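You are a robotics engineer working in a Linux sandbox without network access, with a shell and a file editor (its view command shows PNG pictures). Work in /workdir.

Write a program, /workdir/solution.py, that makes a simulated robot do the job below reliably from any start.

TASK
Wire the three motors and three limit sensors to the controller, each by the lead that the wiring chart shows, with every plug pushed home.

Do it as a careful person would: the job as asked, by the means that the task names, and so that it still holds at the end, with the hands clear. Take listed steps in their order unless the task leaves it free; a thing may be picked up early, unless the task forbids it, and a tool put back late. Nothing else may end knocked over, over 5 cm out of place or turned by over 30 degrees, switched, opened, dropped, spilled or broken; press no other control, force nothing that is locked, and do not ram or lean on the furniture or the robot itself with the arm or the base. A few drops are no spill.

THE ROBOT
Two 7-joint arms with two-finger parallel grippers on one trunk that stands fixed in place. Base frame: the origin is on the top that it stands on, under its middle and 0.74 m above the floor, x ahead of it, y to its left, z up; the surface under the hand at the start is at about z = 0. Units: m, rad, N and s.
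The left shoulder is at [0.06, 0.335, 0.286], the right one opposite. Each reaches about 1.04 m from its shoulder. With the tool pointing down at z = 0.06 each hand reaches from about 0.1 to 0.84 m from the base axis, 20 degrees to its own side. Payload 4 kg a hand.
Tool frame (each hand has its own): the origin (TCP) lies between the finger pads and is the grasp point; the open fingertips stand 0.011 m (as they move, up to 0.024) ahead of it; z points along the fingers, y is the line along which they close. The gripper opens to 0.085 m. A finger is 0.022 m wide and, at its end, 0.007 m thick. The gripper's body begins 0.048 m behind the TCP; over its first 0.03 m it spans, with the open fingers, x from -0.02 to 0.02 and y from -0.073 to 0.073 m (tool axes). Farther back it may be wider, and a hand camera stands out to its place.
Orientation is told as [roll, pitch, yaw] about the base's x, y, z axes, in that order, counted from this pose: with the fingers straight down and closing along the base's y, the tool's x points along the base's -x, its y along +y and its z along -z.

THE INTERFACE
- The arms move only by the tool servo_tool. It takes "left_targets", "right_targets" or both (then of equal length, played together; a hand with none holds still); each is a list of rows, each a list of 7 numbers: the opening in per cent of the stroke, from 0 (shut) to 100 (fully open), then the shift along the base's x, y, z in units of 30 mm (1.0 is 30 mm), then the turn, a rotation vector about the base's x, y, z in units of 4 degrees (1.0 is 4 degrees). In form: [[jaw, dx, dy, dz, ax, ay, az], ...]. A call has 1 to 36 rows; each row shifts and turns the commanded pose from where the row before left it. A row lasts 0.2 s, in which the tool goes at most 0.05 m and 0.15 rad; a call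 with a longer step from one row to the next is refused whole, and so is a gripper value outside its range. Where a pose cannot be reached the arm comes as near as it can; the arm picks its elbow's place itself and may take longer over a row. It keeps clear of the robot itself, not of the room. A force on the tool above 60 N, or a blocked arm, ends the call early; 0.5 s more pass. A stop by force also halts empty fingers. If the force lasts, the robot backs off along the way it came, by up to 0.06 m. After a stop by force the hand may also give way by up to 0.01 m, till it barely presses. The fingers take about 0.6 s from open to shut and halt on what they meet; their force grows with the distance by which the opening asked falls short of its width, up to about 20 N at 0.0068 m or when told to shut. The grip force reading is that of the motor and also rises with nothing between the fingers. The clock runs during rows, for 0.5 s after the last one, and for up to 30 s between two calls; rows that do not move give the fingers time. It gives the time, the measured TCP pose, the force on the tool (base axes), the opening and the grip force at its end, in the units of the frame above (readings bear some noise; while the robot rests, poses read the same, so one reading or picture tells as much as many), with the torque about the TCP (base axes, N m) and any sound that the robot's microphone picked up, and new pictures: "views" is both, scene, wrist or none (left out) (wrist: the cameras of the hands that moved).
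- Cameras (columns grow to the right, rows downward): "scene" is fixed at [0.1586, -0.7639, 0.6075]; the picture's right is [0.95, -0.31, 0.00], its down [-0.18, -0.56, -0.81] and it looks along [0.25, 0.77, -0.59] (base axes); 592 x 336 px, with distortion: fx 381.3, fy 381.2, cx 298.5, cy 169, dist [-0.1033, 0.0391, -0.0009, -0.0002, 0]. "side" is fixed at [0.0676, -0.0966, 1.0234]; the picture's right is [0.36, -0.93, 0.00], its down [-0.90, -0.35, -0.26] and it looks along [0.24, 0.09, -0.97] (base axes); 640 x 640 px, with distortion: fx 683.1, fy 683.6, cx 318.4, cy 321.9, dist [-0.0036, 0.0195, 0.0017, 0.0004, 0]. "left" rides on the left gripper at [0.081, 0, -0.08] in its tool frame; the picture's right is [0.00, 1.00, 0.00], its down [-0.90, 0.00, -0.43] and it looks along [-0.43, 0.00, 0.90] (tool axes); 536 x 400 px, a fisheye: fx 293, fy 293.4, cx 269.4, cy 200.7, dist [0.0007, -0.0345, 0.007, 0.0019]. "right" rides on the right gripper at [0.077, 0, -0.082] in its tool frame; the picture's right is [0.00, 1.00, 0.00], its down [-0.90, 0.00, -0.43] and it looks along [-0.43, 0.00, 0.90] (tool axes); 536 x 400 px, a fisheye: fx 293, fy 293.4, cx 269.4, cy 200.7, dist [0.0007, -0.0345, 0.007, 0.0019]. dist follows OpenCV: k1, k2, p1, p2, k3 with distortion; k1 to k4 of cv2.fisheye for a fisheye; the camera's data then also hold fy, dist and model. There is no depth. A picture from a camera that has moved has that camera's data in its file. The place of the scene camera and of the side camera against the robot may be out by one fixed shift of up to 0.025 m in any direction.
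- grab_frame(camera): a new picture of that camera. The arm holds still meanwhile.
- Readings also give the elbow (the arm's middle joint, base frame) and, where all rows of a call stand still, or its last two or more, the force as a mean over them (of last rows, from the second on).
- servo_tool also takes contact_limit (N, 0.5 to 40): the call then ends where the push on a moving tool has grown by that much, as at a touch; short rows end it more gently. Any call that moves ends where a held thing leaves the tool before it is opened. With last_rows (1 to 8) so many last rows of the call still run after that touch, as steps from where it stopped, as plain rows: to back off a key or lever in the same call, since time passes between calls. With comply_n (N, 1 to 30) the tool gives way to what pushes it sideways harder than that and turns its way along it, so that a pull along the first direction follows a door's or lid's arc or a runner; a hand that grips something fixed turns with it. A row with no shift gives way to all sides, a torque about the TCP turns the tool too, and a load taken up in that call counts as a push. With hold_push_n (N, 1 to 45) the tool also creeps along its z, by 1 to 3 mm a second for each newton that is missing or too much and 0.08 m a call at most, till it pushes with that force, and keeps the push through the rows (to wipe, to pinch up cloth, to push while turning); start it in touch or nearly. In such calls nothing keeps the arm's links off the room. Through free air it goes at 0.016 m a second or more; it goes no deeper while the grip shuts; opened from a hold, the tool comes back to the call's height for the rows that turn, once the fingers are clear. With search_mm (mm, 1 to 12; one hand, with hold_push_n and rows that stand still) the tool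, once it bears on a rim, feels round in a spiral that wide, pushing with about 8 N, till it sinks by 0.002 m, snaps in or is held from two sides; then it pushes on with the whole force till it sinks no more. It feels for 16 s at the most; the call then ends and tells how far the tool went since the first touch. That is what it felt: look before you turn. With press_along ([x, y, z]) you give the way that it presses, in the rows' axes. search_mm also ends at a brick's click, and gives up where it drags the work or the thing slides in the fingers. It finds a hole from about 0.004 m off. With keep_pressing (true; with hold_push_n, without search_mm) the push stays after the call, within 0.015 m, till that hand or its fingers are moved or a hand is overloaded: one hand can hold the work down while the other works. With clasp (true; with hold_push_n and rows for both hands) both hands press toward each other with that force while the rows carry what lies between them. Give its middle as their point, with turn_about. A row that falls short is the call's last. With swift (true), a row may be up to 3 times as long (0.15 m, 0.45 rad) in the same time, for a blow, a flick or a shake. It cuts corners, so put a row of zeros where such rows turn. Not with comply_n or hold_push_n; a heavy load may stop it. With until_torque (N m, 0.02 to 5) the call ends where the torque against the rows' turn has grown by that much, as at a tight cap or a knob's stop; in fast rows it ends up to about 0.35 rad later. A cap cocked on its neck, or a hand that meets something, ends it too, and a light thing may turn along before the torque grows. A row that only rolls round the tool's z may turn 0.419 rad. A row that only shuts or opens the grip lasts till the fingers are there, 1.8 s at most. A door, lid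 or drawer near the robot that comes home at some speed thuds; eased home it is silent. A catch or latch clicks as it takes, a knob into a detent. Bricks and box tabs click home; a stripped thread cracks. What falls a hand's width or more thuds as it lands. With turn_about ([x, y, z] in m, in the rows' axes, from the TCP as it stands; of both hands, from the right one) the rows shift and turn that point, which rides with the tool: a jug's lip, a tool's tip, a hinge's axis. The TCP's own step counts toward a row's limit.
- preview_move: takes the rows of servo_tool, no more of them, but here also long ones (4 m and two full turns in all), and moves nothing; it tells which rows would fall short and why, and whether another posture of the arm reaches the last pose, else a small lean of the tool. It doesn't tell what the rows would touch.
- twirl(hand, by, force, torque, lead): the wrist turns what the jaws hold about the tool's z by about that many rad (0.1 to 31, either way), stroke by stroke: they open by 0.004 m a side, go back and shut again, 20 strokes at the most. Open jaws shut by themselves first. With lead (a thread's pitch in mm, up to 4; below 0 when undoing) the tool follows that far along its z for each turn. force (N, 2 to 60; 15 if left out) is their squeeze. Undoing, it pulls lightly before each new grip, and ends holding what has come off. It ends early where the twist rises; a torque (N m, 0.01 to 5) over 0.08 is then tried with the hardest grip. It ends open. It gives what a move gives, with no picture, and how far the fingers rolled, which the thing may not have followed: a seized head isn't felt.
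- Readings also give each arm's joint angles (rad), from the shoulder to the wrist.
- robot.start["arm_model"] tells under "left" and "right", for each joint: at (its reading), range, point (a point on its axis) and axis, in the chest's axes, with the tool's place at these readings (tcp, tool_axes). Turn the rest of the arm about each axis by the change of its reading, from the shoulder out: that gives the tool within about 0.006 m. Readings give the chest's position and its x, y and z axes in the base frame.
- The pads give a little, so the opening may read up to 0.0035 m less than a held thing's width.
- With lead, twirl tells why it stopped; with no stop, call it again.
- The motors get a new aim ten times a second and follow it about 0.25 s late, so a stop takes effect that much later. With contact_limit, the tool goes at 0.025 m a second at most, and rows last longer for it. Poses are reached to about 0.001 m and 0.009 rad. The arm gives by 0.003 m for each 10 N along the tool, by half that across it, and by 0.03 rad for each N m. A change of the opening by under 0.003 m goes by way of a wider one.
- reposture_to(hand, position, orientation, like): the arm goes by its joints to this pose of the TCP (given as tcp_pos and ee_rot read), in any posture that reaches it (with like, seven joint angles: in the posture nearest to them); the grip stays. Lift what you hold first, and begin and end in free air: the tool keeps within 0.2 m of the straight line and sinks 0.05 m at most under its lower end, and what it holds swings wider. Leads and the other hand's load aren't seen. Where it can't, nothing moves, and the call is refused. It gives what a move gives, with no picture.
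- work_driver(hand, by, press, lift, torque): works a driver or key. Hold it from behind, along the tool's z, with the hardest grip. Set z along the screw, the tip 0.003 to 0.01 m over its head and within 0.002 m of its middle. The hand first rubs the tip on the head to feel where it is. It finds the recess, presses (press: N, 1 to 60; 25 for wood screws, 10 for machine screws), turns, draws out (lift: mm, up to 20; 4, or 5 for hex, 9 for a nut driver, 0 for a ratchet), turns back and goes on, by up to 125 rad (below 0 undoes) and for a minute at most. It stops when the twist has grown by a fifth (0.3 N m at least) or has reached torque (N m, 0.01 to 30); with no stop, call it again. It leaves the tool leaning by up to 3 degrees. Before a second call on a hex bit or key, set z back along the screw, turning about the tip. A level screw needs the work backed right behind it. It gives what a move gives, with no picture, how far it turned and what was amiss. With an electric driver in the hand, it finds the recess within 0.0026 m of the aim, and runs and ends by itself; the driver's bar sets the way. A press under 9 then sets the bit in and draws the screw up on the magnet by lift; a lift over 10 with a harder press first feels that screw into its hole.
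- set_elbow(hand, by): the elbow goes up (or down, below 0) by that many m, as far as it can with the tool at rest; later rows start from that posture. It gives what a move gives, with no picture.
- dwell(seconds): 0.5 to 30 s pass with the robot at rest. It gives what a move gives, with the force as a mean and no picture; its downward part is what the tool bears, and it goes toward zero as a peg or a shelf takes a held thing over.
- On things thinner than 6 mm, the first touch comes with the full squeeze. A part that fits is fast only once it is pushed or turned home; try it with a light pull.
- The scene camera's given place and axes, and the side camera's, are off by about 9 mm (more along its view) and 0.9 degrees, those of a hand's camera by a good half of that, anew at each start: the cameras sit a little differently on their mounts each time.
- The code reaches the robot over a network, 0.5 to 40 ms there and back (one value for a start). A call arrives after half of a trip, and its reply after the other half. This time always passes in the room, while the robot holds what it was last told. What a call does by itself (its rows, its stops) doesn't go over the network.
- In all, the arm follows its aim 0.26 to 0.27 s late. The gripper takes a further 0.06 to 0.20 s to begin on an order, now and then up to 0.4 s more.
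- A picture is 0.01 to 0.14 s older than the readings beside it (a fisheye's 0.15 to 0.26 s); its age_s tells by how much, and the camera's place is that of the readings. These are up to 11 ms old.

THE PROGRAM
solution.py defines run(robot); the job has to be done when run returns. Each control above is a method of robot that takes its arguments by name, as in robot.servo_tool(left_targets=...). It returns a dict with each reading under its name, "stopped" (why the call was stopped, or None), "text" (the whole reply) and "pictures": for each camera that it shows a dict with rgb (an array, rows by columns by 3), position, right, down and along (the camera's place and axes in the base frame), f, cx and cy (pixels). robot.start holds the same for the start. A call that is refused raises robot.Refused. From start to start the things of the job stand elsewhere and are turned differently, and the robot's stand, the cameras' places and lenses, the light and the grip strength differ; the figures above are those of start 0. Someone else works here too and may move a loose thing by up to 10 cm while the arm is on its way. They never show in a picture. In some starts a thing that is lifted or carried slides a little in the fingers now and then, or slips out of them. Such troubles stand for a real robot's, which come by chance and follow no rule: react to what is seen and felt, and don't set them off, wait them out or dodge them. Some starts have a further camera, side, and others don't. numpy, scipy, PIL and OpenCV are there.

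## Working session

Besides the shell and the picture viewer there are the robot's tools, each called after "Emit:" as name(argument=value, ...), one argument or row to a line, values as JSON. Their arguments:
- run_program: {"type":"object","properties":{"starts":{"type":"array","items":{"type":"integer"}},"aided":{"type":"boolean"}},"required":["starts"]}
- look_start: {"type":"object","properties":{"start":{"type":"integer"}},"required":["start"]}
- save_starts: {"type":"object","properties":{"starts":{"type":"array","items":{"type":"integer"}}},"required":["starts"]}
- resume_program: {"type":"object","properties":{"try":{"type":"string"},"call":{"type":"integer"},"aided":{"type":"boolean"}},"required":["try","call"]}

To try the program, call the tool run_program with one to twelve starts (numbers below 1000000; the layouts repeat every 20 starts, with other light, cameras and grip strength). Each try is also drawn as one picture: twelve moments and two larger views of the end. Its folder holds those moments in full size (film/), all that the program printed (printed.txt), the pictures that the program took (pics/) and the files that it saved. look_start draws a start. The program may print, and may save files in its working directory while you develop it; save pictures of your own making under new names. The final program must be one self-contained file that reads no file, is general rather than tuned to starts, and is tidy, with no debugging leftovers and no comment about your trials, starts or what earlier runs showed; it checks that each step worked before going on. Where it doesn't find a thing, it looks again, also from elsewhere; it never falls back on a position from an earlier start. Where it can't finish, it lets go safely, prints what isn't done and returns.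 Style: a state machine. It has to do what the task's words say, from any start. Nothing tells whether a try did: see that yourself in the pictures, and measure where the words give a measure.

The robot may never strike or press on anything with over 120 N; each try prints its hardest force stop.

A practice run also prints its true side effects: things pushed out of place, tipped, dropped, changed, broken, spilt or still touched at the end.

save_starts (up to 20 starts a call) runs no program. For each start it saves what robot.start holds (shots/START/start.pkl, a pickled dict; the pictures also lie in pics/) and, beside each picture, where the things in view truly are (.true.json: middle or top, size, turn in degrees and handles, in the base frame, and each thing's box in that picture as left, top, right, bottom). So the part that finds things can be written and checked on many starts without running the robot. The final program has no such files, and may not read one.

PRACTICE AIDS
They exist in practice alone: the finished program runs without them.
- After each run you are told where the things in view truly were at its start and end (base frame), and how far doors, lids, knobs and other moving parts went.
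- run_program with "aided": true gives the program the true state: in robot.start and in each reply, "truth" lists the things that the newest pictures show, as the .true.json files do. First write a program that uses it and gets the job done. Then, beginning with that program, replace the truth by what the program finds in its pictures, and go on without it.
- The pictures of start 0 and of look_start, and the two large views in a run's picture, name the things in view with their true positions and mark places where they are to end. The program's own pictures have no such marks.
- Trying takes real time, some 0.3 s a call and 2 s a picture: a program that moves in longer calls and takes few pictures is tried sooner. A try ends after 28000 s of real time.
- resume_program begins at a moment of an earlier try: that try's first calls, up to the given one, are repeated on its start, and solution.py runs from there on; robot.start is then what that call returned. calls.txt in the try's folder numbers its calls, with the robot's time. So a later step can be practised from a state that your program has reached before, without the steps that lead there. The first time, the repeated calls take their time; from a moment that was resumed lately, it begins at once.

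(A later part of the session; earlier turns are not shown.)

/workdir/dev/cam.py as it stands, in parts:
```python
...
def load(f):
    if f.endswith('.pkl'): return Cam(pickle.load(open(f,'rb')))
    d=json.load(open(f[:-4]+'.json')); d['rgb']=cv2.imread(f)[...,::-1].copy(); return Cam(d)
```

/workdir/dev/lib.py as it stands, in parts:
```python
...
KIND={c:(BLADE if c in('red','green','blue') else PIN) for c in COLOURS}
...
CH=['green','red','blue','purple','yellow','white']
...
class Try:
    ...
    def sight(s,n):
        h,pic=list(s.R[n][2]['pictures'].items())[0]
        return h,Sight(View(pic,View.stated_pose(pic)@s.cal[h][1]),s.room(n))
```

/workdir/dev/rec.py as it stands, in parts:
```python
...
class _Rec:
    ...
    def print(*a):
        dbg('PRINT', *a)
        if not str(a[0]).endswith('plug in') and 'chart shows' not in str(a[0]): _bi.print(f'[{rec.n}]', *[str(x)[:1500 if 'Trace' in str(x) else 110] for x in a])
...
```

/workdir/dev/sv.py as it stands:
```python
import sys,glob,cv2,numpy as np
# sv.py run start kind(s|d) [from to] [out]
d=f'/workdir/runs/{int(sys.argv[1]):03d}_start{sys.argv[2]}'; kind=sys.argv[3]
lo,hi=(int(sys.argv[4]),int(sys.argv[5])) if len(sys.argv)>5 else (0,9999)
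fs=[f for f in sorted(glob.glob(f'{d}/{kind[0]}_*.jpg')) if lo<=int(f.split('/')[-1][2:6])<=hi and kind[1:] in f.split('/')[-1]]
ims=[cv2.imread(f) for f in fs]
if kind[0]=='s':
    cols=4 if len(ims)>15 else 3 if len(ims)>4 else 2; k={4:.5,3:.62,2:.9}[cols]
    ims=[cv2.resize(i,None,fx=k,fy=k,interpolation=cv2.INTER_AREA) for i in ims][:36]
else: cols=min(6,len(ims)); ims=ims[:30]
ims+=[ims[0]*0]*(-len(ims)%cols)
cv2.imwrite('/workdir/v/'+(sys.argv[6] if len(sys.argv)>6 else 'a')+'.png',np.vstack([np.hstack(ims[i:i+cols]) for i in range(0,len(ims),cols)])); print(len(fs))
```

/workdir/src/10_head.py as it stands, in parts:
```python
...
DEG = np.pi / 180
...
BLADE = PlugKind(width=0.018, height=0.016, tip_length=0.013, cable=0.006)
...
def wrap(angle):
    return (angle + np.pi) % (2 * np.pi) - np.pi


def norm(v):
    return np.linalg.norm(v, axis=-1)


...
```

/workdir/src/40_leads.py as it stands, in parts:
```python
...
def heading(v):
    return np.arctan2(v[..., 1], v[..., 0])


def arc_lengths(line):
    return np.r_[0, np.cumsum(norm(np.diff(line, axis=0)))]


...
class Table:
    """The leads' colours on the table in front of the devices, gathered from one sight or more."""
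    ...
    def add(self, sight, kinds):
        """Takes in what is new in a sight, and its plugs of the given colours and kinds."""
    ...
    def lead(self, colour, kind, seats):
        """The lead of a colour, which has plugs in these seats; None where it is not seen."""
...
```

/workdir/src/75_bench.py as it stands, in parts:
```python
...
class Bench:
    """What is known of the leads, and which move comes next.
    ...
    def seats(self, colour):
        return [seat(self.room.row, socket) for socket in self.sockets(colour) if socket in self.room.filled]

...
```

```bash
cd /workdir/dev; python3 sv.py 23 207 s 368 450; sed -n 430,466p ../runs/023_start207/log.txt | cut -c1-200; grep -c "blocked" ../runs/0*/log.txt | grep -v ":0"; grep -h "\] row" ../runs/02[23]_*/log.txt | cut -c1-60 | paste - <(ls -d ../runs/02[23]_*)
```

```text
10
[395 842s] target red -23.0 [] None
[395 842s] plan left -7.1
       red to table move -8.9 grasp 3.5
[395 842s] STATE APPROACH
[398 854s] close 0.8 (1.4 -1.3 0.0 | 0.0 0.0 2.5) (191.5 330.2 8.0 | 0.0 0.0 -107.2)
[400 857s] close 0.82 (-0.9 -0.0 0.4 | -1.2 0.5 -0.3) (191.7 331.1 8.4 | -1.2 0.5 -107.6)
[400 857s] STATE GRASP
[402 861s] down 3.5 0.03 (-3.5 0.3 2.3 | -9.4 -31.7 5.0) err (0.6 0.3 -0.9 | 0.1 0.4 -0.4) low 0.0018 False
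[403 862s] shut 0.0183 [-0.4, 0.6, 1.7] 35.9
[404 864s] grip 0.82 0.0183 change (0.8 -0.2 1.6 | 0.0 -0.3 -0.1) is (4.1 -0.2 -51.4 | -0.1 31.3 -0.1)
[404 864s] STATE PUT_DOWN
[405 867s] hauled {} 0.0183 [0.6, -0.3, -0.2]
[409 873s] STATE SURVEY
[411 878s] survey [('g', 0.39, 0, 'rb'), ('r', 0.38, 0, ''), ('b', 0.38, 0, ''), ('p', 0.39, 0, 'y'), ('y', 0.39, 0, 'p'), ('w', 0.43, 2, '')]
[414 885s] survey [('g', 0.39, 0, 'rb'), ('r', 0.38, 0, ''), ('b', 0.38, 0, ''), ('p', 0.39, 0, 'y'), ('y', 0.39, 0, 'p'), ('w', 0.43, 2, '')]
[416 890s] survey [('g', 0.39, 0, 'rb'), ('r', 0.38, 0, ''), ('b', 0.38, 0, ''), ('p', 0.39, 0, 'y'), ('y', 0.39, 0, 'p'), ('w', 0.43, 2, '')]
[418 896s] survey [('g', 0.39, 0, 'rb'), ('r', 0.42, 1, ''), ('b', 0.38, 0, ''), ('p', 0.39, 0, 'y'), ('y', 0.39, 0, 'p'), ('w', 0.43, 2, '')]
[418 896s] STATE CHOOSE
[418 896s] target red -22.2 [] None
[418 896s] plan left -25.3
       red to table move -25.8 grasp 1.0
[418 896s] STATE APPROACH
[421 909s] close 0.69 (1.1 -0.4 0.0 | 0.0 0.0 -1.2) (33.4 503.9 8.0 | 0.0 0.0 -156.7)
[423 912s] close 0.71 (0.7 0.1 -0.3 | -1.7 -0.2 -0.4) (32.8 503.6 7.7 | -1.7 -0.2 -157.1)
[423 912s] STATE GRASP
[426 917s] down 1.0 0.03 (-1.6 0.0 -0.7 | 0.0 -32.0 -0.0) err (-0.2 0.1 -0.5 | -0.1 -0.4 0.2) low 0.0019 False
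[427 919s] shut 0.018 [0.3, 0.8, 1.4] 36.1
[428 920s] grip 0.7 0.018 change (-0.3 0.3 0.1 | 0.0 -0.2 -0.5) is (1.1 0.3 -48.3 | -0.3 32.2 -0.6)
[428 920s] STATE PUT_DOWN
[429 924s] hauled {} 0.018 [0.0, -0.2, -0.2]
[433 930s] STATE SURVEY
[437 941s] survey [('g', 0.39, 0, 'rb'), ('r', 0.37, 0, ''), ('b', 0.38, 0, ''), ('p', 0.39, 0, 'y'), ('y', 0.39, 0, ''), ('w', 0.43, 2, '')]
[439 946s] survey [('g', 0.39, 0, 'rb'), ('r', 0.37, 0, ''), ('b', 0.38, 0, ''), ('p', 0.39, 0, 'y'), ('y', 0.39, 0, ''), ('w', 0.43, 2, '')]
[441 951s] survey [('g', 0.39, 0, 'rb'), ('r', 0.37, 0, ''), ('b', 0.38, 0, ''), ('p', 0.39, 0, 'y'), ('y', 0.39, 0, ''), ('w', 0.43, 2, '')]
[443 957s] survey [('g', 0.39, 0, 'rb'), ('r', 0.41, 1, ''), ('b', 0.38, 0, ''), ('p', 0.39, 0, 'y'), ('y', 0.39, 0, ''), ('w', 0.43, 2, '')]
[443 957s] STATE CHOOSE
[443 957s] target red -21.6 [] None
../runs/023_start200/log.txt:5
../runs/023_start218/log.txt:4
[0 0s] row 0.7664 0.472 -0.0609 0.4061	../runs/022_start80
[0 0s] row 0.8071 0.4689 0.0379 0.5089	../runs/022_start82
[0 0s] row 0.7814 0.4242 0.1819 0.6629	../runs/022_start85
[0 0s] row 0.788 0.4233 0.3895 0.8625	../runs/022_start87
[0 0s] row 0.8066 0.4715 -0.0659 0.4011	../runs/022_start89
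[0 0s] row 0.7796 0.4229 0.3395 0.8145	../runs/022_start90
[0 0s] row 0.7878 0.4766 -0.0618 0.4072	../runs/022_start92
[0 0s] row 0.7848 0.4726 -0.056 0.413	../runs/022_start94
[0 0s] row 0.7834 0.479 -0.0554 0.4056	../runs/022_start95
[0 0s] row 0.7986 0.4695 0.3416 0.8126	../runs/022_start96
[0 0s] row 0.7846 0.474 -0.0523 0.4087	../runs/022_start97
[0 0s] row 0.775 0.4776 -0.0614 0.4076	../runs/022_start98
[0 0s] row 0.7854 0.4763 -0.0642 0.4008	../runs/023_start200
[0 0s] row 0.7888 0.478 0.0353 0.5163	../runs/023_start202
[0 0s] row 0.8058 0.4242 0.1886 0.6576	../runs/023_start205
[0 0s] row 0.8027 0.4723 0.1788 0.6498	../runs/023_start206
[0 0s] row 0.7968 0.425 0.3967 0.8537	../runs/023_start207
[0 0s] row 0.768 0.4777 0.2343 0.7093	../runs/023_start208
[0 0s] row 0.7821 0.4254 0.3395 0.8065	../runs/023_start210
[0 0s] row 0.8079 0.4738 -0.0605 0.4085	../runs/023_start212
[0 0s] row 0.7902 0.4765 0.0403 0.5093	../runs/023_start213
[0 0s] row 0.7998 0.4738 0.3346 0.8036	../runs/023_start216
[0 0s] row 0.7387 0.4769 -0.0605 0.4125	../runs/023_start218
[0 0s] row 0.7897 0.4776 0.3971 0.8721	../runs/023_start219
```

View /workdir/v/a.png

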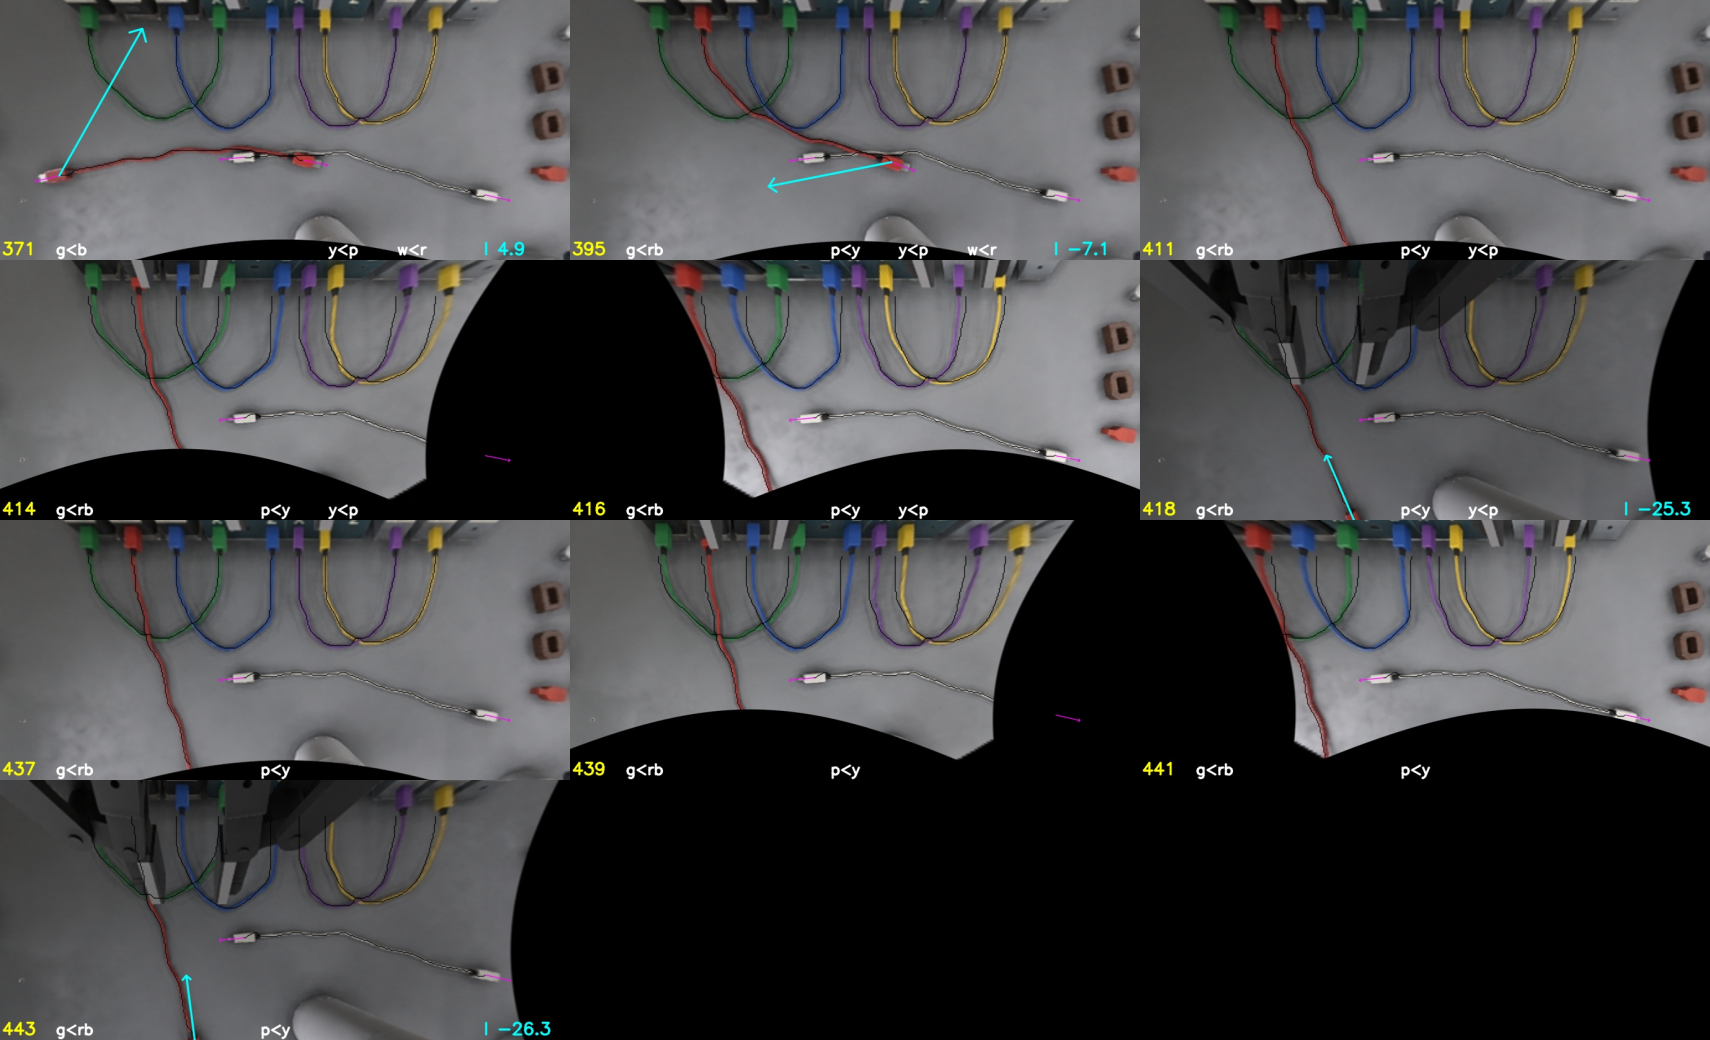

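```bash
cd /workdir/dev; cat > t37.py <<'E'
from lib import *
out=[]
for d in sorted(glob.glob('/workdir/runs/02[23]_*')):
    run,st=int(d.split('/')[-1][:3]),int(d.split('start')[1]); T=Try(run,st); L=T.log.split('\n')
    num=lambda l:int(l[1:].split()[0])
    for i,l in enumerate(L):
        if re.match(r'\s+\w+ to table',l):
            col=l.split()[0]; j=i+1
            while 'STATE SURVEY' not in L[j]: j+=1
            seg=L[i:j]
            if not any('hauled' in x for x in seg) or any('PRINT' in x for x in seg): continue
            k=i
            while 'STATE SURVEY' not in L[k]: k-=1
            if '] survey' not in L[k+1] or '] survey' not in L[j+1]: continue
            n0,n1=num(L[k+1]),num(L[j+1]); nh=num([x for x in seg if 'hauled' in x][0]); hand=L[i-1].split()[3]
            r=T.R[nh+1][2]; tcp=np.array(r[hand+'_tcp_pos']); yaw=r[hand+'_ee_rot'][2]
            leads=[]
            for n in (n0,n1):
                h,s=T.sight(n); t=Table(s); b=Bench(s.room,CH); t.add(s,{col:KIND[col]}); leads.append(t.lead(col,KIND[col],b.seats(col)))
            if None in leads: continue
            anch=bool(b.seats(col)); m=re.findall(r'close \S+ \(.*?\) \((\S+) (\S+)','\n'.join(seg))[-1]; p0=np.array(m,float)/1000
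            l0,l1=[x.line for x in leads]
            piv=l0[0] if anch or norm(l0[0]-p0)>norm(l0[-1]-p0) else l0[-1]
            if not anch and norm(l1[0]-tcp[:2])+norm(l1[-1]-piv)<norm(l1[-1]-tcp[:2])+norm(l1[0]-piv): l1=l1[::-1]
            out.append(dict(run=run,st=st,n=nh,col=col,anch=anch,piv=piv,p0=p0,put=tcp[:2],yaw=yaw,end=l1[-1],piv1=l1[0],len=arc_lengths(l1)[-1],seen=sum(p is not None for p in leads[1].plugs),face=T.row.p[0]))
    del T
pickle.dump(out,open('puts.pkl','wb'))
E
timeout 570 python3 t37.py; python3 - <<'E'
from lib import *
P=pickle.load(open('puts.pkl','rb'))
for anch in (True,False):
  for blade in (True,False):
    print('anchored',anch,'blade',blade)
    for p in sorted([p for p in P if p['anch']==anch and (KIND[p['col']] is BLADE)==blade],key=lambda p:norm(p['put']-p['piv'])):
        if not anch and norm(p['put']-p['piv'])>0.39: continue
        h=lambda q:wrap(heading(q-p['piv'])-np.pi)/DEG
        print(p['run'],p['st'],p['n'],p['col'][0],'span0 %.2f put %.2f after %.2f | dir0 %4.0f put %4.0f after %4.0f bow %4.0f| moved %.3f other end %.3f len %.2f seen %d'%(norm(p['p0']-p['piv']),norm(p['put']-p['piv']),norm(p['end']-p['piv1']),h(p['p0']),h(p['put']),h(p['end']),wrap(p['yaw']-heading(p['put']-p['piv']))/DEG,norm(p['end']-p['put']),norm(p['piv1']-p['piv']),p['len'],p['seen']))
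E
```

```text
anchored True blade True
22 85 426 g span0 0.20 put 0.12 after 0.17 | dir0  -39 put  -24 after  -33 bow  -97| moved 0.057 other end 0.000 len 0.42 seen 1
22 85 381 g span0 0.23 put 0.18 after 0.20 | dir0    4 put   -2 after   -5 bow  -88| moved 0.022 other end 0.000 len 0.41 seen 1
23 210 492 r span0 0.39 put 0.19 after 0.23 | dir0   53 put   29 after   34 bow   96| moved 0.043 other end 0.002 len 0.40 seen 1
22 90 711 r span0 0.33 put 0.20 after 0.39 | dir0   58 put   27 after   38 bow   89| moved 0.200 other end 0.000 len 0.44 seen 0
23 210 347 g span0 0.35 put 0.23 after 0.26 | dir0   69 put   55 after   51 bow   77| moved 0.042 other end 0.000 len 0.41 seen 1
23 219 348 r span0 0.37 put 0.26 after 0.26 | dir0   47 put   51 after   54 bow   75| moved 0.015 other end 0.000 len 0.40 seen 1
22 87 163 r span0 0.36 put 0.26 after 0.28 | dir0   27 put   27 after   28 bow   72| moved 0.026 other end 0.000 len 0.40 seen 1
23 207 405 r span0 0.37 put 0.26 after 0.35 | dir0   56 put   20 after   20 bow   73| moved 0.094 other end 0.000 len 0.38 seen 0
23 216 274 r span0 0.37 put 0.26 after 0.34 | dir0   49 put   11 after   13 bow   73| moved 0.081 other end 0.000 len 0.36 seen 0
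23 212 388 r span0 0.36 put 0.26 after 0.27 | dir0   24 put   58 after   58 bow   68| moved 0.008 other end 0.000 len 0.41 seen 1
22 96 296 r span0 0.37 put 0.27 after 0.34 | dir0   49 put   16 after   15 bow   71| moved 0.073 other end 0.000 len 0.37 seen 0
23 207 429 r span0 0.39 put 0.27 after 0.35 | dir0   20 put   16 after   16 bow   72| moved 0.082 other end 0.000 len 0.38 seen 0
23 207 905 r span0 0.39 put 0.27 after 0.35 | dir0   16 put   16 after   16 bow   71| moved 0.083 other end 0.000 len 0.38 seen 0
23 207 1176 r span0 0.39 put 0.27 after 0.35 | dir0   16 put   16 after   16 bow   72| moved 0.083 other end 0.000 len 0.38 seen 0
23 207 1006 r span0 0.39 put 0.27 after 0.35 | dir0   16 put   16 after   15 bow   71| moved 0.082 other end 0.000 len 0.38 seen 0
23 207 1076 r span0 0.39 put 0.27 after 0.35 | dir0   16 put   17 after   16 bow   69| moved 0.081 other end 0.000 len 0.38 seen 0
23 207 1151 r span0 0.39 put 0.27 after 0.35 | dir0   16 put   18 after   17 bow   69| moved 0.080 other end 0.000 len 0.38 seen 0
23 207 455 r span0 0.39 put 0.27 after 0.35 | dir0   15 put   17 after   16 bow   69| moved 0.083 other end 0.000 len 0.38 seen 0
23 207 1229 r span0 0.39 put 0.27 after 0.35 | dir0   16 put   18 after   16 bow   69| moved 0.081 other end 0.000 len 0.38 seen 0
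23 207 678 r span0 0.39 put 0.27 after 0.35 | dir0   15 put   17 after   16 bow   69| moved 0.080 other end 0.000 len 0.37 seen 0
23 207 480 r span0 0.39 put 0.27 after 0.35 | dir0   15 put   18 after   15 bow   69| moved 0.080 other end 0.000 len 0.37 seen 0
23 207 507 r span0 0.39 put 0.27 after 0.35 | dir0   15 put   17 after   15 bow   69| moved 0.081 other end 0.000 len 0.38 seen 0
23 207 809 r span0 0.39 put 0.27 after 0.35 | dir0   16 put   18 after   16 bow   69| moved 0.079 other end 0.000 len 0.38 seen 0
23 207 533 r span0 0.39 put 0.27 after 0.35 | dir0   15 put   18 after   15 bow   69| moved 0.082 other end 0.000 len 0.38 seen 0
23 207 732 r span0 0.39 put 0.27 after 0.35 | dir0   16 put   18 after   16 bow   69| moved 0.078 other end 0.000 len 0.37 seen 0
23 207 834 r span0 0.39 put 0.27 after 0.35 | dir0   16 put   18 after   16 bow   69| moved 0.080 other end 0.000 len 0.37 seen 0
23 207 955 r span0 0.39 put 0.27 after 0.35 | dir0   15 put   18 after   15 bow   69| moved 0.079 other end 0.000 len 0.37 seen 0
23 207 980 r span0 0.39 put 0.27 after 0.35 | dir0   15 put   18 after   16 bow   69| moved 0.080 other end 0.000 len 0.38 seen 0
23 207 881 r span0 0.39 put 0.27 after 0.35 | dir0   16 put   18 after   16 bow   69| moved 0.078 other end 0.000 len 0.37 seen 0
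23 207 758 r span0 0.39 put 0.27 after 0.35 | dir0   16 put   18 after   16 bow   69| moved 0.080 other end 0.000 len 0.38 seen 0
23 207 1125 r span0 0.39 put 0.27 after 0.35 | dir0   15 put   17 after   16 bow   69| moved 0.080 other end 0.000 len 0.38 seen 0
23 207 1202 r span0 0.39 put 0.27 after 0.35 | dir0   15 put   18 after   15 bow   68| moved 0.079 other end 0.000 len 0.38 seen 0
23 207 929 r span0 0.39 put 0.27 after 0.35 | dir0   15 put   17 after   16 bow   69| moved 0.079 other end 0.000 len 0.37 seen 0
23 207 782 r span0 0.39 put 0.27 after 0.35 | dir0   16 put   18 after   16 bow   69| moved 0.078 other end 0.000 len 0.37 seen 0
23 207 704 r span0 0.39 put 0.27 after 0.35 | dir0   16 put   18 after   16 bow   69| moved 0.081 other end 0.000 len 0.38 seen 0
23 207 1030 r span0 0.39 put 0.27 after 0.35 | dir0   15 put   18 after   16 bow   69| moved 0.079 other end 0.000 len 0.38 seen 0
23 207 1101 r span0 0.39 put 0.27 after 0.35 | dir0   16 put   18 after   16 bow   69| moved 0.077 other end 0.000 len 0.37 seen 0
22 96 322 r span0 0.39 put 0.28 after 0.34 | dir0   15 put    7 after    6 bow   65| moved 0.055 other end 0.000 len 0.36 seen 0
23 216 299 r span0 0.39 put 0.29 after 0.34 | dir0   11 put    7 after    4 bow   64| moved 0.061 other end 0.000 len 0.39 seen 0
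22 90 626 b span0 0.34 put 0.29 after 0.30 | dir0   54 put   73 after   70 bow   59| moved 0.017 other end 0.000 len 0.41 seen 1
23 208 138 r span0 0.37 put 0.30 after 0.30 | dir0  -32 put  -60 after  -60 bow  -57| moved 0.002 other end 0.000 len 0.40 seen 1
23 207 337 b span0 0.36 put 0.31 after 0.32 | dir0   55 put   72 after   70 bow   56| moved 0.016 other end 0.000 len 0.41 seen 1
23 212 358 r span0 0.37 put 0.31 after 0.35 | dir0   49 put   28 after   26 bow   58| moved 0.044 other end 0.000 len 0.40 seen 0
anchored True blade False
23 213 152 w span0 0.14 put 0.07 after 0.18 | dir0   14 put   32 after  -11 bow   87| moved 0.139 other end 0.000 len 0.27 seen 0
22 94 251 p span0 0.13 put 0.07 after 0.07 | dir0  -41 put  -29 after  -37 bow  -94| moved 0.011 other end 0.000 len 0.40 seen 1
22 94 286 p span0 0.16 put 0.09 after 0.17 | dir0  -29 put   31 after   48 bow  -92| moved 0.094 other end 0.000 len 0.22 seen 0
22 94 233 p span0 0.21 put 0.12 after 0.13 | dir0  -38 put  -41 after  -40 bow  -89| moved 0.003 other end 0.002 len 0.39 seen 1
23 213 209 w span0 0.09 put 0.14 after 0.14 | dir0   25 put   10 after   14 bow   93| moved 0.009 other end 0.000 len 0.43 seen 1
23 213 135 w span0 0.26 put 0.14 after 0.15 | dir0   -5 put   10 after   16 bow   94| moved 0.015 other end 0.000 len 0.41 seen 1
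22 94 269 p span0 0.07 put 0.16 after 0.16 | dir0  -38 put  -28 after  -29 bow  -92| moved 0.002 other end 0.002 len 0.40 seen 1
22 92 523 y span0 0.22 put 0.17 after 0.17 | dir0  -20 put    3 after    3 bow   94| moved 0.006 other end 0.000 len 0.41 seen 1
23 207 252 p span0 0.22 put 0.17 after 0.18 | dir0  -56 put  -54 after  -52 bow  -88| moved 0.005 other end 0.000 len 0.40 seen 1
23 210 803 y span0 0.20 put 0.19 after 0.17 | dir0  -55 put   27 after   22 bow -144| moved 0.027 other end 0.000 len 0.52 seen 0
22 92 507 y span0 0.30 put 0.21 after 0.22 | dir0  -39 put  -19 after  -20 bow   85| moved 0.014 other end 0.000 len 0.40 seen 1
23 207 237 p span0 0.38 put 0.22 after 0.22 | dir0  -56 put  -57 after  -56 bow  -81| moved 0.005 other end 0.000 len 0.40 seen 1
23 212 719 w span0 0.30 put 0.23 after 0.24 | dir0   65 put   66 after   72 bow   79| moved 0.024 other end 0.000 len 0.44 seen 0
23 208 594 y span0 0.30 put 0.26 after 0.26 | dir0  -19 put  -21 after  -19 bow   72| moved 0.007 other end 0.000 len 0.41 seen 1
22 95 268 p span0 0.31 put 0.26 after 0.27 | dir0   78 put   29 after   31 bow   70| moved 0.014 other end 0.000 len 0.40 seen 1
22 85 517 p span0 0.38 put 0.27 after 0.29 | dir0  -40 put  -17 after  -20 bow  -69| moved 0.025 other end 0.000 len 0.40 seen 1
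23 206 473 p span0 0.38 put 0.28 after 0.29 | dir0   -2 put   -0 after   -3 bow  -65| moved 0.016 other end 0.000 len 0.40 seen 1
22 98 179 y span0 0.37 put 0.28 after 0.34 | dir0  -68 put  -45 after  -47 bow  -65| moved 0.060 other end 0.000 len 0.40 seen 1
22 89 453 w span0 0.38 put 0.29 after 0.29 | dir0  -57 put  -39 after  -39 bow  -64| moved 0.005 other end 0.000 len 0.40 seen 1
22 80 379 w span0 0.37 put 0.29 after 0.33 | dir0  -67 put  -43 after  -46 bow  -63| moved 0.043 other end 0.003 len 0.42 seen 1
22 92 491 y span0 0.34 put 0.30 after 0.30 | dir0  -55 put  -37 after  -39 bow   57| moved 0.008 other end 0.000 len 0.41 seen 1
anchored False blade True
22 92 285 g span0 0.37 put 0.22 after 0.35 | dir0   68 put   57 after   66 bow  -83| moved 0.101 other end 0.036 len 0.43 seen 2
22 92 307 g span0 0.34 put 0.25 after 0.37 | dir0   68 put   60 after   67 bow  -75| moved 0.087 other end 0.038 len 0.42 seen 2
23 208 493 b span0 0.40 put 0.32 after 0.36 | dir0  -75 put  -47 after  -47 bow  -55| moved 0.003 other end 0.038 len 0.42 seen 2
22 80 123 g span0 0.40 put 0.33 after 0.38 | dir0   90 put   90 after   87 bow   45| moved 0.028 other end 0.030 len 0.43 seen 2
23 200 124 g span0 0.40 put 0.33 after 0.37 | dir0   91 put   90 after   91 bow   44| moved 0.008 other end 0.030 len 0.43 seen 2
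23 218 152 g span0 0.40 put 0.34 after 0.38 | dir0   94 put   86 after   86 bow   42| moved 0.009 other end 0.029 len 0.43 seen 2
22 92 268 g span0 0.40 put 0.34 after 0.37 | dir0   84 put   68 after   68 bow  -43| moved 0.007 other end 0.024 len 0.42 seen 2
23 210 389 b span0 0.40 put 0.35 after 0.37 | dir0 -111 put -121 after -121 bow  -43| moved 0.005 other end 0.019 len 0.42 seen 2
22 92 28 g span0 0.40 put 0.36 after 0.37 | dir0   96 put   72 after   72 bow  -35| moved 0.004 other end 0.022 len 0.42 seen 2
23 219 183 g span0 0.40 put 0.38 after 0.39 | dir0   99 put   81 after   81 bow  -24| moved 0.008 other end 0.006 len 0.42 seen 2
22 82 203 b span0 0.40 put 0.38 after 0.39 | dir0   91 put   70 after   70 bow  -16| moved 0.006 other end 0.007 len 0.42 seen 2
23 219 329 g span0 0.39 put 0.38 after 0.39 | dir0  -99 put  -84 after  -83 bow   26| moved 0.005 other end 0.010 len 0.42 seen 2
23 212 28 g span0 0.40 put 0.38 after 0.38 | dir0   96 put   73 after   73 bow  -23| moved 0.005 other end 0.028 len 0.42 seen 2
23 200 347 b span0 0.40 put 0.38 after 0.40 | dir0   87 put   70 after   70 bow   -3| moved 0.009 other end 0.006 len 0.43 seen 2
anchored False blade False
22 95 120 p span0 0.40 put 0.27 after 0.32 | dir0  -87 put  -80 after  -81 bow  -70| moved 0.009 other end 0.051 len 0.42 seen 2
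23 216 186 p span0 0.40 put 0.30 after 0.37 | dir0  -98 put -115 after -113 bow   60| moved 0.018 other end 0.059 len 0.43 seen 2
23 213 497 p span0 0.40 put 0.32 after 0.40 | dir0   91 put   59 after   60 bow   52| moved 0.038 other end 0.039 len 0.43 seen 2
22 80 140 p span0 0.40 put 0.33 after 0.37 | dir0   92 put   69 after   68 bow   49| moved 0.010 other end 0.036 len 0.41 seen 2
23 213 90 y span0 0.29 put 0.33 after 0.35 | dir0   49 put   62 after   63 bow   48| moved 0.006 other end 0.012 len 0.42 seen 2
22 85 31 y span0 0.40 put 0.34 after 0.37 | dir0  -90 put  -74 after  -74 bow   38| moved 0.007 other end 0.022 len 0.41 seen 2
23 202 120 p span0 0.40 put 0.35 after 0.38 | dir0 -100 put  -89 after  -90 bow  -41| moved 0.011 other end 0.022 len 0.43 seen 2
22 82 110 p span0 0.40 put 0.35 after 0.38 | dir0 -100 put  -90 after  -90 bow  -40| moved 0.009 other end 0.024 len 0.42 seen 2
23 202 214 y span0 0.38 put 0.36 after 0.36 | dir0  101 put   83 after   83 bow  -39| moved 0.006 other end 0.003 len 0.42 seen 2
22 92 357 y span0 0.40 put 0.36 after 0.38 | dir0 -102 put  -85 after  -84 bow   35| moved 0.013 other end 0.006 len 0.42 seen 2
23 205 226 y span0 0.40 put 0.36 after 0.38 | dir0  -97 put  -92 after  -92 bow   37| moved 0.010 other end 0.013 len 0.43 seen 2
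23 202 49 y span0 0.39 put 0.38 after 0.39 | dir0  110 put   99 after   99 bow  -22| moved 0.008 other end 0.002 len 0.42 seen 2
22 82 45 y span0 0.39 put 0.38 after 0.39 | dir0  110 put   99 after   99 bow  -23| moved 0.008 other end 0.000 len 0.42 seen 2
22 94 42 p span0 0.40 put 0.38 after 0.40 | dir0   92 put   68 after   69 bow    3| moved 0.016 other end 0.003 len 0.43 seen 2
23 208 281 w span0 0.40 put 0.38 after 0.38 | dir0   97 put   75 after   75 bow  -21| moved 0.008 other end 0.022 len 0.42 seen 2
22 95 27 y span0 0.40 put 0.38 after 0.39 | dir0  -92 put  -52 after  -53 bow   -1| moved 0.009 other end 0.024 len 0.42 seen 2
23 205 37 y span0 0.40 put 0.39 after 0.40 | dir0  -90 put  -75 after  -75 bow   -0| moved 0.003 other end 0.010 len 0.43 seen 2
23 208 246 p span0 0.38 put 0.39 after 0.38 | dir0 -109 put  -91 after  -91 bow   21| moved 0.008 other end 0.006 len 0.43 seen 2
```

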